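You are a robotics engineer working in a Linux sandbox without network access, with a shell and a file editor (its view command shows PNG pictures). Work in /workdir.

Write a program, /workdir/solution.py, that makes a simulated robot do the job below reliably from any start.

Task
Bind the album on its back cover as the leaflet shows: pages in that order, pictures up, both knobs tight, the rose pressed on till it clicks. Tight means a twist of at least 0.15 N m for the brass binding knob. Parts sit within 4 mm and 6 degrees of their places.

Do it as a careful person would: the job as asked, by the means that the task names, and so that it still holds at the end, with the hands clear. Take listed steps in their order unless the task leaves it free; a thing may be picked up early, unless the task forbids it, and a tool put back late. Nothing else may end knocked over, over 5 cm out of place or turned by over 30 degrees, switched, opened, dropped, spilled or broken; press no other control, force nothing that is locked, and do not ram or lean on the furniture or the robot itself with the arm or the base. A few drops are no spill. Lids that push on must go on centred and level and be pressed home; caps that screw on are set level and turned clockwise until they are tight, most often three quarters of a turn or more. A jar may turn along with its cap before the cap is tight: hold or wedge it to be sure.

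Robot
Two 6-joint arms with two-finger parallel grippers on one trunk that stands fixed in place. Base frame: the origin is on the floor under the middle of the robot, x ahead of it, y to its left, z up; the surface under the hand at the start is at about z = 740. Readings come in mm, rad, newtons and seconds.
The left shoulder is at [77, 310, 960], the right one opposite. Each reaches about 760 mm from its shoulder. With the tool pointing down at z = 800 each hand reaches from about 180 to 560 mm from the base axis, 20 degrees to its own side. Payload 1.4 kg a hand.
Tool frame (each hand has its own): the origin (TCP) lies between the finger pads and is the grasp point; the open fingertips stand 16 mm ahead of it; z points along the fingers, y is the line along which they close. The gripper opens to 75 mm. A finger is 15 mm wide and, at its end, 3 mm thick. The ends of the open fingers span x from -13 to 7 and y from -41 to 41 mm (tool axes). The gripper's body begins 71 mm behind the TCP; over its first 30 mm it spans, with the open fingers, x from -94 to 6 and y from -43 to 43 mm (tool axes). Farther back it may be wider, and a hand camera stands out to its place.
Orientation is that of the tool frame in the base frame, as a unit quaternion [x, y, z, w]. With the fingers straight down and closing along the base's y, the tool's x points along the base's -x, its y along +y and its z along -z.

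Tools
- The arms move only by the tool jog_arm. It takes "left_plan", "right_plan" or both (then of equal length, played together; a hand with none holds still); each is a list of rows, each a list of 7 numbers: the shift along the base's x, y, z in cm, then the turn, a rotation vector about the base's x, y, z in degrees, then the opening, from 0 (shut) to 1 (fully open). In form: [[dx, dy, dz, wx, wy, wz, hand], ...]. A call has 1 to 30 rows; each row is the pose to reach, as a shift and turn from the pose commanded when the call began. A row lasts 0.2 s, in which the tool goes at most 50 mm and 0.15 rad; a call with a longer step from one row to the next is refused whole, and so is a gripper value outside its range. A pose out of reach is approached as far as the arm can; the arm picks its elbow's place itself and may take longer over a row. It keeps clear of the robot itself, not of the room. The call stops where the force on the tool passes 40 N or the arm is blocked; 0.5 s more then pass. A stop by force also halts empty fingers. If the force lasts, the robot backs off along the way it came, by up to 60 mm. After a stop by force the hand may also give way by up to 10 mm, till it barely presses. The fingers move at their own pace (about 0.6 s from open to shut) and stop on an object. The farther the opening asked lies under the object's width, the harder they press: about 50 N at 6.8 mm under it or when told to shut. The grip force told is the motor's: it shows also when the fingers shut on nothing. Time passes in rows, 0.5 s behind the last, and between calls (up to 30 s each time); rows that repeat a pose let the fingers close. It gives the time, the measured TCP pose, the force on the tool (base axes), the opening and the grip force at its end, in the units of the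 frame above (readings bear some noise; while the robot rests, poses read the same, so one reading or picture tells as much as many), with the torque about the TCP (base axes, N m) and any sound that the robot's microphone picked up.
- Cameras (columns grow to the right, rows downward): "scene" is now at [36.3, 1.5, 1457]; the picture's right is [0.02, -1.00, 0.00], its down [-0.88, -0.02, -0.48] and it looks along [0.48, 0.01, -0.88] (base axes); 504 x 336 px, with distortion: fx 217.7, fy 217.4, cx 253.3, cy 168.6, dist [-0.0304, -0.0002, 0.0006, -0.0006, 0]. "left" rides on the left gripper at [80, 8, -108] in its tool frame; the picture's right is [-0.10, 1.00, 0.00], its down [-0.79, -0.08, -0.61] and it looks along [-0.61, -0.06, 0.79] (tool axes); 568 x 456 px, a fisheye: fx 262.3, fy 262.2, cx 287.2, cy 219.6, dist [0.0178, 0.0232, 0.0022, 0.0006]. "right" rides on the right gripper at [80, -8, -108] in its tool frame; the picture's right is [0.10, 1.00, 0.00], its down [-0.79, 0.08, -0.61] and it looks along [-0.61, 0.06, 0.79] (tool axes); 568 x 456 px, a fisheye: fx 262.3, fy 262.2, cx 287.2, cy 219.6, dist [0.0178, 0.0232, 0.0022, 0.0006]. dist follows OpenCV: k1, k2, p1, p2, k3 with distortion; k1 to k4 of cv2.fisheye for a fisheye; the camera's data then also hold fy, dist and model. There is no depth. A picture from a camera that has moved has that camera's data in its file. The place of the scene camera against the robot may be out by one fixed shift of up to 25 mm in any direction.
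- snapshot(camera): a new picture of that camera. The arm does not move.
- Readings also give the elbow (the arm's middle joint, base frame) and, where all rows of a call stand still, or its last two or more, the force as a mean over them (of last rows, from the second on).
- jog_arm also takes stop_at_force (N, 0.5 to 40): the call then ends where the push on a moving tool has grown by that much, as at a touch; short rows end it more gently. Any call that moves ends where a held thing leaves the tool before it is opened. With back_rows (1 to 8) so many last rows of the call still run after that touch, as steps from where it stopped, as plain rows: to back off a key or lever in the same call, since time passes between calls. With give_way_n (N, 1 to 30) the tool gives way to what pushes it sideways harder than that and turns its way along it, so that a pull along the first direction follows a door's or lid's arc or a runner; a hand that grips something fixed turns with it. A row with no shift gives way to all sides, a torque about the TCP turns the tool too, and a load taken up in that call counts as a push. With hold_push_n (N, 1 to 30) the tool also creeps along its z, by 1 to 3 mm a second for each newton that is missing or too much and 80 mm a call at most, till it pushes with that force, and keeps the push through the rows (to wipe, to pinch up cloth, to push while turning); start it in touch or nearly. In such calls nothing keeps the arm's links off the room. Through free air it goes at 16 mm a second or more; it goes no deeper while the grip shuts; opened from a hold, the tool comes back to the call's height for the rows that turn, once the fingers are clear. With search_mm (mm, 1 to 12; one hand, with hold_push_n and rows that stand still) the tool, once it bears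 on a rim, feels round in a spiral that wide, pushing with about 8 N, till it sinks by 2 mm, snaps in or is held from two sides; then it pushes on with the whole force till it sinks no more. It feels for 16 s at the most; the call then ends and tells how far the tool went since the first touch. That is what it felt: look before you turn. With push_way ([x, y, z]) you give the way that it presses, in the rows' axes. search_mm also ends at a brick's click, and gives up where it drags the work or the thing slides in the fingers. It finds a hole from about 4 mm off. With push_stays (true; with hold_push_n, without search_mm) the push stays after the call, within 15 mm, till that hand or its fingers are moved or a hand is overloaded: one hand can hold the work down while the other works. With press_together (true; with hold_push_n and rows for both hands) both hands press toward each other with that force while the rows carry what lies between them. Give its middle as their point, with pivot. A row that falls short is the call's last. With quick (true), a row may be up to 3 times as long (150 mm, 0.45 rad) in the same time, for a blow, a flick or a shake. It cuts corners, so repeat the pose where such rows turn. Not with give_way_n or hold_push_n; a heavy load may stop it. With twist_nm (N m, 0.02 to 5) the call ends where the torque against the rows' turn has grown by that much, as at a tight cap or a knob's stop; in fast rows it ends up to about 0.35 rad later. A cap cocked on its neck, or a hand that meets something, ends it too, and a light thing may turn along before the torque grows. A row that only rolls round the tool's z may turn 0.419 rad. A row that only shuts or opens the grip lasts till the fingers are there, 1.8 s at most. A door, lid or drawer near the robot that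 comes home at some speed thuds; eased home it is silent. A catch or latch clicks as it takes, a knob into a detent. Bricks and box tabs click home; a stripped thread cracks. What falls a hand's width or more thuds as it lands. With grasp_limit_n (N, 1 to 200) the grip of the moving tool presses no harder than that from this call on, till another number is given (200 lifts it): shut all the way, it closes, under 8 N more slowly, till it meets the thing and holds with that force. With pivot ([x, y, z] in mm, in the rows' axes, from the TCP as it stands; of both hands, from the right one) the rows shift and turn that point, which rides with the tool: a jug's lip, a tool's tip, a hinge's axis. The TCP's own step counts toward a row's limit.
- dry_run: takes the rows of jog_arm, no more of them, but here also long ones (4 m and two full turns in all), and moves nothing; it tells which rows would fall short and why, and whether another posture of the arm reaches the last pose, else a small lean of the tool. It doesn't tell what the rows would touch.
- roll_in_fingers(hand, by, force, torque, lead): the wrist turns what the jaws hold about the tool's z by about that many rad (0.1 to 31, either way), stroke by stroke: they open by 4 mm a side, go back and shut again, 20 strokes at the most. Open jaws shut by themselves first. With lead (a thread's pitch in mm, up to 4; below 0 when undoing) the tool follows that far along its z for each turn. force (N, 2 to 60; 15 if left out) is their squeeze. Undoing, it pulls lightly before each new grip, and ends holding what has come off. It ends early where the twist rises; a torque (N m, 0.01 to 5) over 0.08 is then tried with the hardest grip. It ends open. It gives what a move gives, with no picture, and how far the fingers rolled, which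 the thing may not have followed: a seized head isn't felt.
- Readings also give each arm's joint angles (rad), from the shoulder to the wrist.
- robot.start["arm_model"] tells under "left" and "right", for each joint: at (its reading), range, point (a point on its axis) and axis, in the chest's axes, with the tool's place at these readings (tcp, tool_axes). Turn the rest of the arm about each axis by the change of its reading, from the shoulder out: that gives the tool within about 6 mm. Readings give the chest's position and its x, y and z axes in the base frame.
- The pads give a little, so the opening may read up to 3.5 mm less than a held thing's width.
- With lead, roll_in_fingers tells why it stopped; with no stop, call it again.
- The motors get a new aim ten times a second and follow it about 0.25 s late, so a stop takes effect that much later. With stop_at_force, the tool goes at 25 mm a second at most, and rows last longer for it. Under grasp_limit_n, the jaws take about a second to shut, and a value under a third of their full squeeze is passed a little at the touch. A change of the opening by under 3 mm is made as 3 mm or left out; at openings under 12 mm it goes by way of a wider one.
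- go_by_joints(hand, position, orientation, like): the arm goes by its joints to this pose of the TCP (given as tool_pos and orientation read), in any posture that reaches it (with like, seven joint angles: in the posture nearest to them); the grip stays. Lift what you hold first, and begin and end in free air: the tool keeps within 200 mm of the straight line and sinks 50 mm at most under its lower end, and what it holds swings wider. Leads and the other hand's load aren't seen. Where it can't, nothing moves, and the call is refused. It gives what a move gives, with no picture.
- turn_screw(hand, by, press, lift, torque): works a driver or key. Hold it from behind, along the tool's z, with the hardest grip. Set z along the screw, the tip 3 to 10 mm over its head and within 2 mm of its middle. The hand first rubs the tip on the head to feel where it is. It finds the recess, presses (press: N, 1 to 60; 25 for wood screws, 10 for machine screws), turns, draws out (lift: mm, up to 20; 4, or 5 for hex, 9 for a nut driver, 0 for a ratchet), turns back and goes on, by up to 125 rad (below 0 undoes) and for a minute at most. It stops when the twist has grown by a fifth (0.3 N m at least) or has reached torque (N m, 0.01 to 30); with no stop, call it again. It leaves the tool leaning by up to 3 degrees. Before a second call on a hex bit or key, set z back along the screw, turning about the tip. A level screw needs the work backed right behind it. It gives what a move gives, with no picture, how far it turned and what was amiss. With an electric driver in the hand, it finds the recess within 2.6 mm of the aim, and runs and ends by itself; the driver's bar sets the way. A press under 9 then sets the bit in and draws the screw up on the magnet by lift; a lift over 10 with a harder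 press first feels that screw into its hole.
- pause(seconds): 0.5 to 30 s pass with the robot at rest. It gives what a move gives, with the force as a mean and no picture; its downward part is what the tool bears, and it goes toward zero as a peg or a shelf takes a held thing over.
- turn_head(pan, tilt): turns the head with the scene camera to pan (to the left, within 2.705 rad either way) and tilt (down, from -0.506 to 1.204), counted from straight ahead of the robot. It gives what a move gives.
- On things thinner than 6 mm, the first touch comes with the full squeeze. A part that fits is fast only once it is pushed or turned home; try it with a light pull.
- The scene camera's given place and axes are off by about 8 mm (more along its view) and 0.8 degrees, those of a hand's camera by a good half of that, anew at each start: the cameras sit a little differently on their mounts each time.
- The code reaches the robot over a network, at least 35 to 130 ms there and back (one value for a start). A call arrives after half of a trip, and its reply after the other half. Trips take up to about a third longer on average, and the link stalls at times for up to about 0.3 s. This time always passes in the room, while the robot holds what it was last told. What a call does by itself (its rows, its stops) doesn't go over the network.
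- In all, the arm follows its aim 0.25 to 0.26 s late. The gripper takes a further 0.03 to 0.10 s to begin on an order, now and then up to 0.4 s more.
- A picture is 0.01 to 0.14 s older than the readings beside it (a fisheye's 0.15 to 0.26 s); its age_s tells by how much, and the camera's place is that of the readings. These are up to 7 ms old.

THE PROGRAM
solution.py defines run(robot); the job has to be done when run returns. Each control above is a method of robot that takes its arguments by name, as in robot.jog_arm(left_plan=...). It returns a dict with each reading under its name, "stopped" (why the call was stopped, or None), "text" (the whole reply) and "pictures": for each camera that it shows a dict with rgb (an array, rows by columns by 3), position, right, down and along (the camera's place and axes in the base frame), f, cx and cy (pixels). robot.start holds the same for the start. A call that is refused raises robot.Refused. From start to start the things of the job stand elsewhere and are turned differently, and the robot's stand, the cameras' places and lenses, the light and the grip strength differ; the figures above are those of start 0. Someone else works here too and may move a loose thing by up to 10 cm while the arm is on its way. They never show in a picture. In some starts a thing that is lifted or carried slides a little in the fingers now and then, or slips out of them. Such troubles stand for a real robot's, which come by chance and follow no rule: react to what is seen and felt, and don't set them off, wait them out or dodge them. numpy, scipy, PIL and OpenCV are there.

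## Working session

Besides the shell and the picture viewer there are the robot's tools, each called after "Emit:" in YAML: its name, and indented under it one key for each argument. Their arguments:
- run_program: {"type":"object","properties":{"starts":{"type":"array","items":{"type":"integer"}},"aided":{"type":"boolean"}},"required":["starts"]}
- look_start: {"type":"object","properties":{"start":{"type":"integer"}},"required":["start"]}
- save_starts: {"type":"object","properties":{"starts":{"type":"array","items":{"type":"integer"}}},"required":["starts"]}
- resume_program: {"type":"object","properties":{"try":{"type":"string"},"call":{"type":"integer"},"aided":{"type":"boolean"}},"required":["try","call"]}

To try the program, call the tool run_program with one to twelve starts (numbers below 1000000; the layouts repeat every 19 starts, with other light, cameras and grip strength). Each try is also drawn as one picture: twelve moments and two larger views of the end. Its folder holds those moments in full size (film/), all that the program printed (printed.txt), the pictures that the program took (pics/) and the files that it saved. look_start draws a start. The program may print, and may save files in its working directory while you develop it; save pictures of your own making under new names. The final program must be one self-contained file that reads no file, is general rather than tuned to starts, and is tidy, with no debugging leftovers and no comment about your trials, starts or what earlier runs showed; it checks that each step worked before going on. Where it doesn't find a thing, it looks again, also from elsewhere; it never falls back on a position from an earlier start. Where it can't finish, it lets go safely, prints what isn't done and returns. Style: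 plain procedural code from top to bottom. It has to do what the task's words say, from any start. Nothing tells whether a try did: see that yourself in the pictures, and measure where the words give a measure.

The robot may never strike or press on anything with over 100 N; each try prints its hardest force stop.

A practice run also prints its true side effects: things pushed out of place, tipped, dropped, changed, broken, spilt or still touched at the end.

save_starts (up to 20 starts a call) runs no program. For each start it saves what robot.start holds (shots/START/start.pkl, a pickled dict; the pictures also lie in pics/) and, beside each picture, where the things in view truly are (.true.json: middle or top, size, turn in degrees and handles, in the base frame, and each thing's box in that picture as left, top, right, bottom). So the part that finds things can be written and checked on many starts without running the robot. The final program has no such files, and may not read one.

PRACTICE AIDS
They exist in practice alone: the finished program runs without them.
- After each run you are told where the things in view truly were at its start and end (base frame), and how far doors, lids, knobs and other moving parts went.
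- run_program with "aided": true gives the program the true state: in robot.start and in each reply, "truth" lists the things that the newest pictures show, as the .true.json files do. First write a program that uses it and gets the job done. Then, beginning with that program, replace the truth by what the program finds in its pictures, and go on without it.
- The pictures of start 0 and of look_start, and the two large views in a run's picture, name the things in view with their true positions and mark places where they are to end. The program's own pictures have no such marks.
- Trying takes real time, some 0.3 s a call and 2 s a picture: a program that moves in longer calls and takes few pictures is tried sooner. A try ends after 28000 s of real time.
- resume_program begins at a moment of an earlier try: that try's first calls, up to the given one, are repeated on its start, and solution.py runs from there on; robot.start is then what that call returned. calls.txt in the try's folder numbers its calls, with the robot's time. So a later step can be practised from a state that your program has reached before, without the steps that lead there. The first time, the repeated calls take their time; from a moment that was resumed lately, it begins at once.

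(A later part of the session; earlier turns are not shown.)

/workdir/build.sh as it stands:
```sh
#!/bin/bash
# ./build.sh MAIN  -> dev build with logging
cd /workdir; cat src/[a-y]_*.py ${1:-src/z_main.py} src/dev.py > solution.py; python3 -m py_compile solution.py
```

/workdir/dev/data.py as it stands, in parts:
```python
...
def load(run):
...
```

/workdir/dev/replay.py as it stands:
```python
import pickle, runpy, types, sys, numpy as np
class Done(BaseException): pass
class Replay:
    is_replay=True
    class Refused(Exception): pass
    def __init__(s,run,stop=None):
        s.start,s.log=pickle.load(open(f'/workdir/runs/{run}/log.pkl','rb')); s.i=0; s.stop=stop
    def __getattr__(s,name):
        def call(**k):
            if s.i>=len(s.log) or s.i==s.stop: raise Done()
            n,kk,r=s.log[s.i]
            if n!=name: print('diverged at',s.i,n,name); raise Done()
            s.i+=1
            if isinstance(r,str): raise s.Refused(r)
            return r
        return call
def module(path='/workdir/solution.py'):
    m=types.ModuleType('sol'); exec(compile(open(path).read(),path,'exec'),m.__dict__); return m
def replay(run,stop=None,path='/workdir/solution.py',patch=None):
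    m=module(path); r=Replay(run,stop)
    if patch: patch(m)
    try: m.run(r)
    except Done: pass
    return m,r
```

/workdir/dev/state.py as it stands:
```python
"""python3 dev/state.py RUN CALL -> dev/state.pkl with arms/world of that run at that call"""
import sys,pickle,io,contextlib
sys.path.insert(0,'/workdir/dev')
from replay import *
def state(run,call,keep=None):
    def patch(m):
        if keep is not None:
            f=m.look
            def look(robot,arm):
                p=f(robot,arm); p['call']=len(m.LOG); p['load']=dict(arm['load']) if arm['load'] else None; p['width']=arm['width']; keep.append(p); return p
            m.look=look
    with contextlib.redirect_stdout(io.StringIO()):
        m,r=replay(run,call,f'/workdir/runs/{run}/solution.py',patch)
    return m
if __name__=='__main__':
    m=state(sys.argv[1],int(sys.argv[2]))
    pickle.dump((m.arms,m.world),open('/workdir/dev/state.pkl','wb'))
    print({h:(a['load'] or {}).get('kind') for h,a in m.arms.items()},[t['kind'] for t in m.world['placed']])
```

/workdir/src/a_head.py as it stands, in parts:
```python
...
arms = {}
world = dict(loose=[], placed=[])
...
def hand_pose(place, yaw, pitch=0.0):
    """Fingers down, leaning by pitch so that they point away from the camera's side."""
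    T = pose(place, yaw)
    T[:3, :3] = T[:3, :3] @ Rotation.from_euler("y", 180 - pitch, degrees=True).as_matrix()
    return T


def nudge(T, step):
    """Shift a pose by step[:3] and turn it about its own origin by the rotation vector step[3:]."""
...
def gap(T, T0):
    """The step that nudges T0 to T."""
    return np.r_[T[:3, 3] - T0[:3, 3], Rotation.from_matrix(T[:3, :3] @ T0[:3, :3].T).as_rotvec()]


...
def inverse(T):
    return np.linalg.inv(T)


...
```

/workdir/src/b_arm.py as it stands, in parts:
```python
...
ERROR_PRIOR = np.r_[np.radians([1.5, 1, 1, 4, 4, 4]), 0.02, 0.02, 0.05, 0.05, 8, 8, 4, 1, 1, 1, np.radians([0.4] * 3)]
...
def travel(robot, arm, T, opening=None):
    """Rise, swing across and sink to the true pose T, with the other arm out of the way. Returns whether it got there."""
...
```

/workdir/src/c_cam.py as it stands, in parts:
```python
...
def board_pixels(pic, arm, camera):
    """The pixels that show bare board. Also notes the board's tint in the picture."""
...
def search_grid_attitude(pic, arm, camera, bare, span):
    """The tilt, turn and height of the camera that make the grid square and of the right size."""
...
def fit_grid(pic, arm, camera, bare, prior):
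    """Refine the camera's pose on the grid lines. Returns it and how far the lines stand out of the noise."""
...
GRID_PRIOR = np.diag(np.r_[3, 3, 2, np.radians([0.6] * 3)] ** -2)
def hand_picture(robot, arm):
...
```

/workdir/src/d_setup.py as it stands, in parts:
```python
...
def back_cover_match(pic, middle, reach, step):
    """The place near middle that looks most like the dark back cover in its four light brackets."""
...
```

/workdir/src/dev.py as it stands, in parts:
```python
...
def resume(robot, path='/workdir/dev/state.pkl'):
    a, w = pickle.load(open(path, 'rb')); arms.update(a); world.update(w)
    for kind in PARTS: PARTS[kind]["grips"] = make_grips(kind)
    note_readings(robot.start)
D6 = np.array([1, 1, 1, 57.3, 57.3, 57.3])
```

View /workdir/runs/014_start1/film.png

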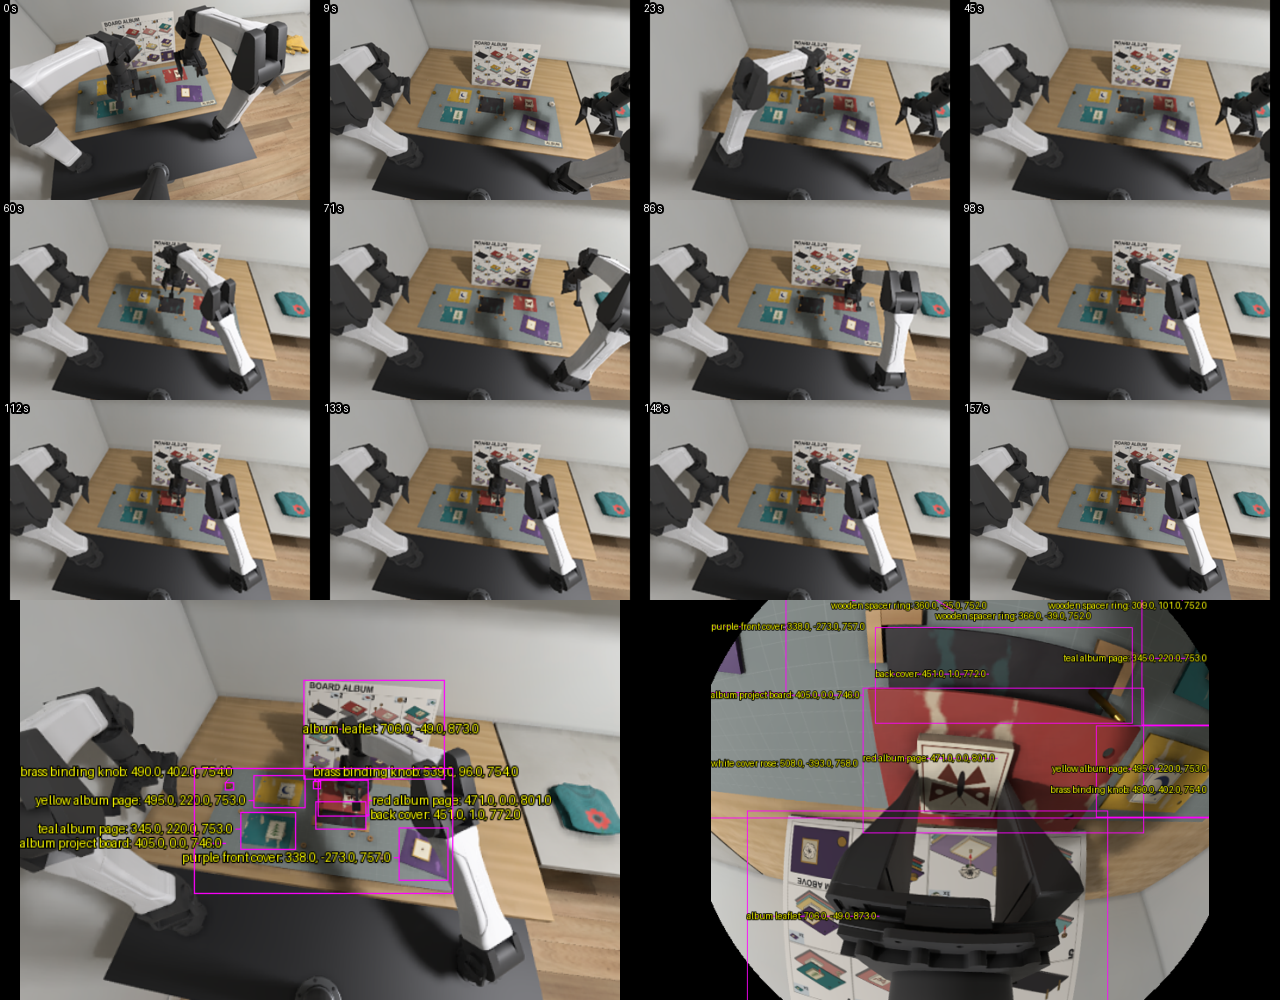

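```bash
cd /workdir && python3 dev/state.py 014_start1 27 && cat > dev/main_probe.py <<'EOF'
def run(robot):
    resume(robot)
    arm = arms['right']
    for place, yaw, pitch, op in (((447, 0, 900), -7, 10, 75), ((447, 0, 870), -7, 10, 75), ((447, 0, 840), -7, 10, 75), ((447, 0, 900), -7, 0, 75), ((447, 0, 900), -7, 25, 75), ((400, -40, 900), 0, 0, 75), ((350, -150, 900), 14, 0, 75), ((447, 0, 900), -7, 10, 75), ((447, 0, 900), -7, 10, 0)):
        if not travel(robot, arm, hand_pose(place, yaw, pitch), op): print('no'); continue
        pic = hand_picture(robot, arm)
        bare = board_pixels(pic, arm, pic["pose"])
        pic["pose"] = search_grid_attitude(pic, arm, pic["pose"], bare, 4)
        pl, match = back_cover_match(pic, world["jig"], 60, 1.0)
        pic["pose"] = nudge(pic["pose"], np.r_[world["jig"] - pl, 0])
        pic["pose"], score = fit_grid(pic, arm, pic["pose"], bare, GRID_PRIOR / 10)
        print(arm['q'], gap(pic['pose'] @ inverse(arm['mount']), pic['read']) * D6, '%.2f %.0f' % (match, score), world['jig'] - pl)
EOF
./build.sh dev/main_probe.py
```

```text
{'left': None, 'right': None} []
```

Emit:
resume_program:
  try: "014_start1"
  call: 27

```text
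start 1: the program ran to its end; ended at 84 s after 16 calls; force stops 0; side effects: none; picture: runs/015_start1/film.png
truly, at the start (base frame, mm): red album page middle [495.0, -220.0, 753.0], turned -90.0 degrees; wooden spacer ring middle [309.0, 101.0, 752.0], turned 68.0 degrees; wooden spacer ring middle [306.0, -131.0, 752.0], turned -163.0 degrees; teal album page middle [345.0, 220.0, 753.0], turned -90.0 degrees; wooden spacer ring middle [396.0, 326.0, 752.0], turned -126.0 degrees; wooden spacer ring middle [360.0, -95.0, 752.0], turned -135.0 degrees; yellow album page middle [495.0, 220.0, 753.0], turned -90.0 degrees; wooden spacer ring middle [366.0, -39.0, 752.0], turned -108.0 degrees; wooden spacer ring middle [549.0, -44.0, 752.0], turned 86.0 degrees; purple front cover middle [338.0, -273.0, 757.0], turned 76.0 degrees; brass binding knob middle [490.0, 402.0, 754.0], turned -25.0 degrees; brass binding knob middle [539.0, 96.0, 754.0], turned 110.0 degrees; white cover rose middle [508.0, -393.0, 758.0], turned 85.0 degrees; album project board middle [405.0, 0.0, 746.0], turned -90.0 degrees; back cover middle [450.0, 0.0, 772.0], turned -90.0 degrees; album leaflet middle [706.0, -49.0, 873.0], turned -88.0 degrees
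truly, at the end (base frame, mm): red album page middle [495.0, -220.0, 753.0], turned -90.0 degrees; wooden spacer ring middle [309.0, 101.0, 752.0], turned 68.0 degrees; wooden spacer ring middle [306.0, -131.0, 752.0], turned -163.0 degrees; teal album page middle [345.0, 220.0, 753.0], turned -90.0 degrees; wooden spacer ring middle [396.0, 326.0, 752.0], turned -126.0 degrees; wooden spacer ring middle [360.0, -95.0, 752.0], turned -135.0 degrees; yellow album page middle [495.0, 220.0, 753.0], turned -90.0 degrees; wooden spacer ring middle [366.0, -39.0, 752.0], turned -108.0 degrees; wooden spacer ring middle [549.0, -44.0, 752.0], turned 86.0 degrees; purple front cover middle [338.0, -273.0, 757.0], turned 76.0 degrees; brass binding knob middle [490.0, 402.0, 754.0], turned -25.0 degrees; brass binding knob middle [539.0, 96.0, 754.0], turned 110.0 degrees; white cover rose middle [508.0, -393.0, 758.0], turned 85.0 degrees; back cover middle [450.0, 0.0, 772.0], turned -90.0 degrees; album project board middle [405.0, 0.0, 746.0], turned -90.0 degrees; album leaflet middle [706.0, -49.0, 873.0], turned -88.0 degrees
[0.63 0.96 0.68 1.26 1.67 0.71] [-17.41 -13.27  -9.82  -3.93   4.79  -2.38] 0.85 43 [ 3. -4.]
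[0.64 0.95 0.82 1.13 1.67 0.71] [-14.23 -13.79  -9.44  -3.95   4.58  -2.37] 0.82 46 [ 5. -4.]
[0.64 0.96 0.92 1.02 1.67 0.71] [-11.59 -15.09  -8.79  -3.87   4.46  -2.49] 0.78 51 [ 7. -5.]
no
[0.7  0.71 1.15 0.87 1.86 0.73] [ -0.89 -19.42 -12.16  -3.45   3.81  -2.89] 0.73 34 [19. -5.]
[0.59 0.78 1.01 1.23 1.56 0.56] [ -7.4  -14.42  -4.29  -4.14   4.23  -2.7 ] 0.81 49 [ 2. -6.]
[0.45 0.4  1.64 0.99 1.56 0.17] [ -5.07 -12.46  -1.65  -3.17   4.66  -2.88] 0.75 50 [13. -4.]
[0.63 0.95 0.7  1.24 1.67 0.7 ] [-16.54 -13.39  -9.47  -3.9    4.79  -2.4 ] 0.86 42 [ 2. -5.]
[0.63 0.95 0.7  1.24 1.67 0.71] [-16.49 -13.38 -10.07  -3.97   4.72  -2.39] 0.90 41 [ 0. -4.]
```

```bash
cd /workdir
cd dev && cat > t28.py <<'EOF'
from data import *
from state import state
S={}
for run,stop in (('013_start8',None),('014_start1',None),('014_start11',None),('010_start8',None)):
    m=state(run,stop)
    for h,a in m.arms.items():
        s=[]
        for i,(q,terms,read,cam) in enumerate(a['samples']):
            cam=cam.copy()
            if run=='014_start1' and h=='right' and i>=3: cam[0,3]+=20
            s.append((q,terms,read,m.gap(cam@m.inverse(a['mount']),read)))
        S[run,h]=s
pickle.dump(S,open('samples.pkl','wb'))
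EOF
python3 t28.py; cat > t29.py <<'EOF'
from data import *
m=module(); S=pickle.load(open('samples.pkl','rb'))
def test(name,extra,prior,base=None):
    print(name)
    P=np.r_[m.ERROR_PRIOR[:19],prior]
    if base: P[10:13]=base
    for key,s in S.items():
        I=np.diag(P**-2.); b=0; E=[]; Z=[]; last=None
        for i,(q,terms,read,e) in enumerate(s):
            A=np.hstack([terms[:,:19],extra(q,read)])
            if i>=3 and np.abs(q-last).max()>.15:
                C=np.linalg.inv(I); r=e-A@C@b; E.append(r); Z.append(r/np.sqrt(np.diag(A@C@A.T)+m.ERROR_NOISE**2))
            W=A.T/m.ERROR_NOISE**2; I=I+W@A; b=b+W@e; last=q
        E=np.array(E); print('  ',key,len(E),'first',E[0,:3],'max',np.abs(E).max(0)*m.D6,'rms late',np.sqrt((E[4:]**2).mean(0))[:3] if len(E)>4 else '','z %.1f'%np.abs(Z).max())
test('plain',lambda q,r:np.zeros((6,0)),[])
test('base20',lambda q,r:np.zeros((6,0)),[],[20,20,10])
test('linear q',lambda q,r:np.kron(q-[0,.7,1.2,1,1.57,0],np.eye(6)[:,:3]),np.repeat([12,12,12,12,6,1],3),[15,15,8])
EOF
python3 t29.py 2>&1 | grep -v Warn
```

```text
plain
   ('013_start8', 'left') 7 first [ 1.02 -2.28 -0.61] max [3.08 2.28 2.66 0.77 0.43 0.33] rms late [0.85 1.21 0.97] z 3.3
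   ('013_start8', 'right') 6 first [-1.01  3.17  1.8 ] max [1.17 3.17 2.96 0.9  0.33 0.29] rms late [0.96 1.16 2.12] z 4.1
   ('014_start1', 'left') 4 first [ 0.99 -2.69  0.58] max [1.38 2.82 1.25 0.32 0.32 0.15] rms late  z 1.8
   ('014_start1', 'right') 6 first [17.05 -3.34  1.9 ] max [17.05  6.72  6.25  0.69  0.82  0.71] rms late [3.88 3.62 4.42] z 7.5
   ('014_start11', 'left') 25 first [ 2.13 -0.97  0.62] max [2.47 3.1  4.24 0.68 0.55 0.29] rms late [0.51 1.15 1.28] z 3.5
   ('014_start11', 'right') 6 first [1.25 3.34 1.11] max [2.89 3.34 3.49 0.56 0.47 0.48] rms late [0.92 1.09 1.52] z 3.5
   ('010_start8', 'left') 7 first [ 1.16 -2.28 -0.69] max [2.63 2.28 2.59 0.83 0.46 0.31] rms late [0.64 1.15 1.11] z 3.6
   ('010_start8', 'right') 6 first [-1.18  3.86  1.61] max [2.45 3.86 3.41 0.8  0.34 0.32] rms late [1.78 1.36 2.04] z 3.6
base20
   ('013_start8', 'left') 7 first [ 1.81 -1.72 -0.43] max [3.   2.19 2.63 0.76 0.44 0.33] rms late [0.81 1.28 1.07] z 3.3
   ('013_start8', 'right') 6 first [0.22 2.84 1.94] max [1.51 2.84 3.11 0.91 0.41 0.27] rms late [1.17 1.2  2.23] z 4.1
   ('014_start1', 'left') 4 first [ 0.83 -2.86  0.62] max [1.41 2.86 1.29 0.32 0.32 0.15] rms late  z 1.6
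   ('014_start1', 'right') 6 first [16.79 -3.23  2.22] max [16.79  6.82  6.42  0.72  0.77  0.71] rms late [3.94 3.74 4.54] z 7.6
   ('014_start11', 'left') 25 first [ 1.46 -1.41  0.74] max [2.02 3.08 4.28 0.69 0.55 0.29] rms late [0.5  1.14 1.29] z 3.5
   ('014_start11', 'right') 6 first [0.91 3.78 1.01] max [2.86 3.78 3.46 0.56 0.4  0.5 ] rms late [0.95 1.09 1.52] z 3.5
   ('010_start8', 'left') 7 first [ 2.   -1.71 -0.58] max [2.56 1.74 2.56 0.82 0.47 0.31] rms late [0.59 1.2  1.18] z 3.6
   ('010_start8', 'right') 6 first [-0.07  3.54  1.75] max [2.81 3.54 3.64 0.81 0.37 0.27] rms late [2.03 1.47 2.16] z 3.7
linear q
   ('013_start8', 'left') 7 first [ 2.84 -0.54 -1.22] max [3.39 2.87 2.52 0.78 0.47 0.37] rms late [0.94 1.82 0.9 ] z 3.4
   ('013_start8', 'right') 6 first [-0.35  2.57  1.15] max [1.27 2.57 2.3  0.93 0.36 0.27] rms late [0.77 0.95 1.77] z 4.2
   ('014_start1', 'left') 4 first [ 2.34 -3.56  0.92] max [2.34 3.56 0.92 0.48 0.32 0.17] rms late  z 1.8
   ('014_start1', 'right') 6 first [15.01  0.33  2.46] max [15.01  1.87  3.52  0.65  0.76  0.71] rms late [3.88 0.94 2.03] z 4.8
   ('014_start11', 'left') 25 first [1.95 0.3  0.11] max [2.56 2.62 4.53 0.76 0.58 0.29] rms late [0.78 1.23 1.26] z 2.5
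   ('014_start11', 'right') 6 first [2.18 2.46 1.3 ] max [2.18 2.46 1.86 0.58 0.37 0.57] rms late [1.06 1.33 0.53] z 2.6
   ('010_start8', 'left') 7 first [ 3.46 -0.36 -0.78] max [3.46 2.54 1.6  0.84 0.52 0.34] rms late [1.01 1.65 1.09] z 3.6
   ('010_start8', 'right') 6 first [-0.53  3.07  0.85] max [1.49 3.49 1.95 0.83 0.41 0.29] rms late [1.08 0.14 1.6 ] z 3.7
```

```bash
cd /workdir; ls; ls src dev runs | head -100; wc -l src/*; cat build.sh; cat src/a_head.py src/b_arm.py
```

```text
__pycache__
build.sh
dev
lst.py
lst2.py
pics
runs
shots
solution.py
src
start0
dev:
__pycache__
data.py
geo.py
grid.py
kin.py
main_probe.py
main_settle.py
main_survey.py
pics_007_start0.pkl
pics_007_start12.pkl
pics_007_start18.pkl
pics_007_start5.pkl
plot.py
reg16.pkl
replay.py
samples.pkl
sheet.py
state.pkl
state.py
t1.py
t10.py
t11.py
t12.py
t13.py
t14.py
t15.py
t16.py
t17.py
t18.py
t19.py
t2.py
t20.py
t21.py
t22.py
t23.py
t24.py
t25.py
t26.py
t27.py
t28.py
t29.py
t3.py
t4.py
t5.py
t6.py
t7.py
t8.py
t9.py

runs:
002_start1
003_start0
004_start1
004_start16
005_start10
006_start0
006_start5
007_start0
007_start12
007_start18
007_start5
008_start1
009_start1
010_start8
011_start8
012_start8
013_start8
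014_start1
014_start11
015_start1

src:
a_head.py
b_arm.py
c_cam.py
d_setup.py
dev.py
e_parts.py
f_plan.py
g_act.py
z_main.py
  124 src/a_head.py
  235 src/b_arm.py
  285 src/c_cam.py
   92 src/d_setup.py
   40 src/dev.py
  320 src/e_parts.py
  131 src/f_plan.py
  167 src/g_act.py
   57 src/z_main.py
 1451 total
#!/bin/bash
# ./build.sh MAIN  -> dev build with logging
cd /workdir; cat src/[a-y]_*.py ${1:-src/z_main.py} src/dev.py > solution.py; python3 -m py_compile solution.py
"""Bind the board album: thread pages and spacer rings on the posts, screw on the knobs, press on the rose.

Lengths are in mm. A pose is a 4x4 matrix. The hand cameras are located on the grid of the project board,
so all things are measured in one frame that does not depend on the arms' readings.
"""
import cv2
import numpy as np
from scipy.spatial.transform import Rotation

SIDE = {"left": 1, "right": -1}
JOINTS = [0, 1, 3, 4, 5, 6]
OPENING = 75.0
TABLE_Z = 740.0
BOARD_Z = 748.0
BOARD_HALF = np.array([170.0, 420.0])
BOARD_FROM_JIG = np.array([-45.0, 0.0])
LABEL_AT, LABEL_HALF = np.array([-152.0, -368.0]), np.array([11.0, 44.0])
GRID = 20.0
TRAVEL_Z = 836.0
CLEAR_Z = 818.0
LAG = np.array([0, 0, 2.8])
NEAREST_X = 150.0
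LEAFLET_SLOPE = 0.45
UP = np.array([0.0, 0.0, 1.0])
# Outline of a finger as its camera sees it: tool x, thickness outward from the pad, tool z.
FINGER = np.array([[9.7, 14, -35], [8.8, 6.3, -13.7], [6.9, 2.8, 16], [6.9, 0, 16], [-6.1, 0, 16], [-40.8, 0, -35]])

# Points on the shut fingers, and on the gripper's body and camera, in the tool frame.
FINGER_POINTS = np.array([[x, side * y, z] for z, thick, xs in ((16, 3, (-6, 0, 7)), (8, 4, (-11, 7)), (0, 5, (-17, -4, 8)),
                                                               (-15, 7, (-27, -9, 9)), (-35, 14, (-41, -15, 10)))
                          for x in xs for y in (0.1, thick) for side in (-1, 1)])
BULK_POINTS = np.array([[x, y, -71.0] for x in (-94, -60, -27, 6) for y in (-45, 0, 45)]
                       + [[x, y, z] for x, z in ((58, -100), (80, -98), (100, -112)) for y in (-25, 0, 25)])
GRIP_STYLES = np.array([[pitch, lift] for pitch in (-30, -20, -10, 0, 5, 10, 15, 20, 25, 30, 35, 40) for lift in (0, 2.5)])
RELAY_COST = 6.0

JIG_HALF = np.array([68.0, 91.0])
COVER_HALF = np.array([57.5, 80.0])
COVER_SLAB = 4.0
HOLES = np.array([[32.0, 63.0], [-32.0, 63.0]])
# A post is a shaft with a collar, over which it narrows to its tip. Heights are above the board.
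SHAFT_RADIUS, COLLAR_RADIUS, TIP_RADIUS = 2.4, 3.0, 2.0
COLLAR_Z, POST_TOP = 41.5, 48.5
PLAQUE_AT = np.array([0.0, -25.0])
PLAQUE_HALF = np.array([30.0, 25.0])
BLOSSOM, BLOSSOM_Z = (16.5, 8.0), 14.0
# A part's pose has its origin in the middle of its underside. tint is its colour against the board's.
PAGE = dict(count=1, half=np.array([54.0, 76.0]), slab=3.0, plaque=11.0, height=11.0, hole=4.0, grip_z=4.5, room=22)
PARTS = {
    "red page": dict(PAGE, tint=(0.8, -0.07)),
    "teal page": dict(PAGE, tint=(-0.58, 0.0)),
    "yellow page": dict(PAGE, tint=(0.25, -0.9)),
    "front cover": dict(PAGE, half=COVER_HALF, slab=4.0, plaque=12.0, height=18.0, hole=3.5, grip_z=5.5, tint=(0.29, 0.42)),
    "ring": dict(count=6, radius=9.0, height=8.0, hole=3.6, rim=(8.9, 0.8, 7.2), bore=(3.5, 7.2, 7.2), grip_z=1.5, room=14, rights_from=45),
    "knob": dict(count=2, radius=12.0, height=12.0, rim=(11.5, 0.0, 10.6), grip_z=2.5, room=16, rights_from=45),
    "rose": dict(count=1, radius=17.5, height=20.0, rim=(17.3, 11.0, 15.0), grip_z=5.0, room=20, rights_from=10),
}

arms = {}
world = dict(loose=[], placed=[])


# ---------------------------------------------------------------- poses

def pose(place, yaw=0.0):
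    T = np.eye(4)
    T[:3, :3] = Rotation.from_euler("z", yaw, degrees=True).as_matrix()
    T[:3, 3] = place
    return T


def hand_pose(place, yaw, pitch=0.0):
    """Fingers down, leaning by pitch so that they point away from the camera's side."""
    T = pose(place, yaw)
    T[:3, :3] = T[:3, :3] @ Rotation.from_euler("y", 180 - pitch, degrees=True).as_matrix()
    return T


def nudge(T, step):
    """Shift a pose by step[:3] and turn it about its own origin by the rotation vector step[3:]."""
    N = T.copy()
    N[:3, 3] += step[:3]
    if len(step) == 6:
        N[:3, :3] = Rotation.from_rotvec(step[3:]).as_matrix() @ T[:3, :3]
    return N


def gap(T, T0):
    """The step that nudges T0 to T."""
    return np.r_[T[:3, 3] - T0[:3, 3], Rotation.from_matrix(T[:3, :3] @ T0[:3, :3].T).as_rotvec()]


def apply(T, points):
    return np.asarray(points, float) @ T[:3, :3].T + T[:3, 3]


def inverse(T):
    return np.linalg.inv(T)


def frame(axes, place):
    u, _, vt = np.linalg.svd(np.array(axes, float).T)
    T = np.eye(4)
    T[:3, :3] = u @ vt
    T[:3, 3] = place
    return T


def length(v):
    return np.linalg.norm(v, axis=-1)


def wrap(angle, period=360.0):
    return (angle + period / 2) % period - period / 2


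def yaw_of(T):
    return np.degrees(np.arctan2(T[1, 0], T[0, 0]))


def tilt_of(T):
    return np.degrees(np.arccos(np.clip(T[2, 2], -1, 1)))


# ---------------------------------------------------------------- arm model

def set_up_arm(start, hand):
    model = start["arm_model"][hand]
    chest = np.array(start["chest position"], float)
    axes = np.array(model["axis"])[JOINTS]
    arm = dict(hand=hand, at=np.array(model["at"])[JOINTS], limits=np.array(model["range"])[JOINTS],
               points=np.array(model["point"])[JOINTS] + chest, axes=axes / length(axes)[:, None],
               home=frame(model["tool_axes"], model["tcp"] + chest), opening=OPENING,
               samples=[], errors=np.zeros(19), doubt=np.diag(ERROR_PRIOR ** 2), local=None, load=None, parked=False)
    arm["told_mount"] = arm["mount"] = told_mount(hand)
    measure_links(arm)
    arms[hand] = arm
    note_readings(start)
    arm["command"] = arm["read"]


def told_mount(hand):
    place = np.array([80.0, 8 * SIDE[hand], -108])
    along = np.array([0, 0, -4.0]) - place
    along /= length(along)
    right = np.array([place[1], -place[0], 0]) / -length(place[:2])
    return frame([right, np.cross(along, right), along], place)


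def note_readings(reply):
    for hand, arm in arms.items():
        T = np.eye(4)
        T[:3, :3] = Rotation.from_quat(reply[hand + "_orientation"]).as_matrix()
        T[:3, 3] = reply[hand + "_tool_pos"]
        arm.update(read=T, q=np.array(reply[hand + "_joint angles"])[JOINTS], width=reply[hand + "_gripper_width"],
                   force=np.array(reply.get(hand + "_mean force", reply[hand + "_force"])),
                   moment=np.array(reply[hand + "_moment"]))


def kinematics(arm, q):
    """Tool pose, Jacobian and joint places at joint angles q."""
    R, t = np.eye(3), np.zeros(3)
    axes, places = np.empty((6, 3)), np.empty((6, 3))
    turns = Rotation.from_rotvec(arm["axes"] * (q - arm["at"])[:, None]).as_matrix()
    for j, (axis, point, turn) in enumerate(zip(arm["axes"], arm["points"], turns)):
        axes[j], places[j] = R @ axis, R @ point + t
        t = t + R @ (point - turn @ point)
        R = R @ turn
    T = np.eye(4)
    T[:3, :3], T[:3, 3] = R, t
    T = T @ arm["home"]
    return T, np.vstack([np.cross(axes, T[:3, 3] - places).T, axes.T]), places


def measure_links(arm):
    """The arm's links in its own plane, as complex numbers, with the arm pointing ahead and the tool down."""
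    q = arm["at"] * [0, 1, 1, 1, 0, 0] + [0, 0, 0, 0, np.pi / 2, 0]
    T, jacobian, _ = kinematics(arm, q)
    q[3] += np.arctan2(T[0, 2], -T[2, 2]) * np.sign(jacobian[4, 3])
    T, jacobian, places = kinematics(arm, q)
    wrist = np.r_[places[5, :2], places[4, 2]]
    flat = np.vstack([places[:4], wrist])[:, [0, 2]] @ [1, 1j]
    arm.update(square_q=q, square=T[:3, :3], wrist=apply(inverse(T), wrist), shoulder=flat[1] - flat[0].real,
               links=np.diff(flat[1:]), signs=np.sign(jacobian[[5, 4, 4, 4, 3, 5], range(6)]))


def solve_joints(arm, T):
    """Joint angles that put the tool at a pose, or at each of a stack of poses; NaN where it is out of reach."""
    poses = np.reshape(T, (-1, 4, 4))
    wrist = poses[:, :3, :3] @ arm["wrist"] + poses[:, :3, 3]
    out = (wrist[:, :2] - arm["points"][0, :2]) @ [1, 1j]
    facing = Rotation.from_rotvec(-np.angle(out)[:, None] * UP)
    pitch, lean, roll = (facing * Rotation.from_matrix(poses[:, :3, :3] @ arm["square"].T)).as_euler("YXZ").T
    upper, fore, drop = arm["links"]
    span = np.abs(out) + 1j * wrist[:, 2] - drop * np.exp(-1j * pitch) - arm["shoulder"]
    cosine = (np.abs(span) ** 2 - abs(upper) ** 2 - abs(fore) ** 2) / (2 * abs(upper) * abs(fore))
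    elbow = np.arccos(np.clip(cosine, -1, 1)) + np.angle(fore / upper)
    shoulder = np.angle((upper + fore * np.exp(-1j * elbow)) / span)
    turns = np.stack([np.angle(out), shoulder, elbow, pitch - shoulder - elbow, lean, roll], 1)
    q = arm["square_q"] + turns * arm["signs"]
    q[(np.abs(cosine) > 1) | np.any((q < arm["limits"][:, 0]) | (q > arm["limits"][:, 1]), 1)] = np.nan
    return q.reshape(*np.shape(T)[:-2], 6)


# Joint offsets, sag of four joints under gravity, place of the base, and what is left of the camera's mounting.
ERROR_PRIOR = np.r_[np.radians([1.5, 1, 1, 4, 4, 4]), 0.02, 0.02, 0.05, 0.05, 8, 8, 4, 1, 1, 1, np.radians([0.4] * 3)]
ERROR_NOISE = np.r_[0.8, 0.8, 0.8, np.radians([0.2] * 3)]


def error_terms(arm, q):
    """How each error of the arm moves the true tool away from where it is read."""
    T, jacobian, places = kinematics(arm, q)
    lever = np.cross(jacobian[3:].T, apply(T, [-44, 0, -130]) - places)[:, 2] / 1000
    return np.hstack([jacobian, (jacobian * lever)[:, 1:5], np.eye(6)[:, :3], np.kron(np.eye(2), T[:3, :3])])


def reading_error(arm, q):
    error = error_terms(arm, q) @ arm["errors"]
    if arm["local"] is not None:
        near_q, rest = arm["local"]
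        error = error + rest * np.exp(-np.sum((q - near_q) ** 2) / 0.3)
    return error


def true_tool(arm):
    return nudge(arm["read"], reading_error(arm, arm["q"]))


def command_for(arm, T):
    """The pose to command so that the true tool stands at T, or None where that is out of reach."""
    command = T
    for _ in range(4):
        q = solve_joints(arm, command)
        if np.isnan(q[0]):
            return None
        last, command = command, nudge(T, -reading_error(arm, q))
    return last


def learn_errors(arm):
    """Fit the arm's errors to all camera poses measured so far."""
    information, pull = np.diag(ERROR_PRIOR ** -2), 0
    to_tool = inverse(arm["mount"])
    for q, terms, read, camera in arm["samples"]:
        error = gap(camera @ to_tool, read)
        weighted = terms.T / ERROR_NOISE ** 2
        information, pull = information + weighted @ terms, pull + weighted @ error
    arm["doubt"] = np.linalg.inv(information)
    arm["errors"] = arm["doubt"] @ pull
    arm["local"] = q, error - terms @ arm["errors"]


# ---------------------------------------------------------------- moving

def send(robot, arm, commands, opening=None, **options):
    """Play commanded poses. Returns the reply and whether they were played to the end."""
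    if opening is not None:
        arm["opening"] = float(np.clip(opening, 0, OPENING))
    for first in range(0, len(commands), 30):
        part = commands[first:first + 30]
        steps = [gap(T, arm["command"]) for T in part]
        rows = [[float(v) for v in (*(s[:3] / 10), *np.degrees(s[3:]), arm["opening"] / OPENING)] for s in steps]
        reply = robot.jog_arm(**{arm["hand"] + "_plan": rows}, **options)
        note_readings(reply)
        if reply["stopped"] or "out of reach" in reply["text"]:
            arm["command"] = arm["read"]
            return reply, False
        arm["command"] = part[-1]
    return reply, True


def fill_rows(start, poses, stride=45.0):
    """Put poses in between, so that no row is too long."""
    rows = []
    for T in poses:
        step = gap(T, start)
        count = int(max(length(step[:3]) / stride, length(step[3:]) / 0.14)) + 1
        rows += [nudge(start, step * k / count) for k in range(1, count + 1)]
        start = T
    return rows


def hand_outline(arm):
    """Outer points of the hand and of what it holds, in the tool frame."""
    points = [FINGER_POINTS + np.sign(FINGER_POINTS) * [0, arm["opening"] / 2, 0], BULK_POINTS]
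    if arm["load"]:
        for T, half, radius, _ in blocks_of(dict(arm["load"], pose=arm["load"]["in_hand"])):
            points.append(apply(T, [[x, y, 0] * np.r_[half + radius, 0] for x in (-1, 1) for y in (-1, 1)]))
    return np.vstack(points)


def keep_clear(arm, command, wall=True):
    """Raise a commanded pose over the album and draw it back from the leaflet, within the arm's reach."""
    q = solve_joints(arm, command)
    points = apply(nudge(command, reading_error(arm, arm["q"] if np.isnan(q[0]) else q)), hand_outline(arm))
    rise = max(0, CLEAR_Z - points[:, 2].min())
    back = max(0, beyond_leaflet(points + rise * UP).max() + 12) if wall and "board" in world else 0
    command = nudge(command, [-back, 0, rise])
    inward = np.r_[arm["points"][0, :2] - command[:2, 3], 0]
    for pull in range(0, 60, 5):
        T = nudge(command, inward * pull / length(inward))
        if solve_joints(arm, T)[2] > 0.4:
            return T
    return command


def swing(arm, T0, T1):
    """Poses from T0 to T1 along the joints, no lower than the line between the ends."""
    q0, q1 = solve_joints(arm, np.array([T0, T1]))
    q0 = arm["q"] if np.isnan(q0[0]) else q0
    count = int(max(length(gap(T1, T0)[:3]) / 36, np.abs(q1 - q0).max() / 0.11)) + 1
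    poses = [T0]
    for share in np.arange(1, count) / count:
        T = kinematics(arm, q0 + share * (q1 - q0))[0]
        T[2, 3] = max(T[2, 3], T0[2, 3] + share * (T1[2, 3] - T0[2, 3]))
        poses.append(T)
    return poses + [T1]


def travel(robot, arm, T, opening=None):
    """Rise, swing across and sink to the true pose T, with the other arm out of the way. Returns whether it got there."""
    end = command_for(arm, T)
    if end is None:
        return False
    for other in arms.values():
        if other is not arm and not other["parked"] and "board" in world:
            arm["parked"] = True
            park(robot, other)
    arm["parked"] = False
    for _ in range(2):
        start, over = keep_clear(arm, arm["command"], False), keep_clear(arm, end, False)
        way = [keep_clear(arm, T) for T in swing(arm, start, over)]
        if send(robot, arm, fill_rows(arm["command"], [start, *way, over, over, end]), opening)[1]:
            return True
    return False


def park(robot, arm):
    side = SIDE[arm["hand"]]
    arm["parked"] = travel(robot, arm, hand_pose([270, 430 * side, 960], 20 * side), OPENING)


def slide(robot, arm, step, opening=None, **options):
    """Shift the tool in a straight line from where it is commanded. Returns whether it went all the way."""
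    return send(robot, arm, fill_rows(arm["command"], [nudge(arm["command"], step)], 15), opening, **options)[1]


def set_fingers(robot, arm, opening, **options):
    send(robot, arm, [arm["command"]] * 2, opening, **options)


def come_down(robot, arm, command, point, **options):
    """Sink onto a commanded pose, always by the same stroke, so that the joints' friction acts alike each time."""
    out = np.r_[command[:2, 3] - arm["points"][0, :2], 0]
    turn = 0.045 * out / length(out) + 0.03 * UP
    high = nudge(command, 18 * UP)
    rocked = nudge(high, np.r_[np.cross(turn, high[:3, 3] - apply(high, point)), turn])
    rows = fill_rows(arm["command"], [rocked, rocked] + [nudge(command, z * UP) for z in (18, 12, 7, 3, 0)])
    return send(robot, arm, rows, **options)[1]
```

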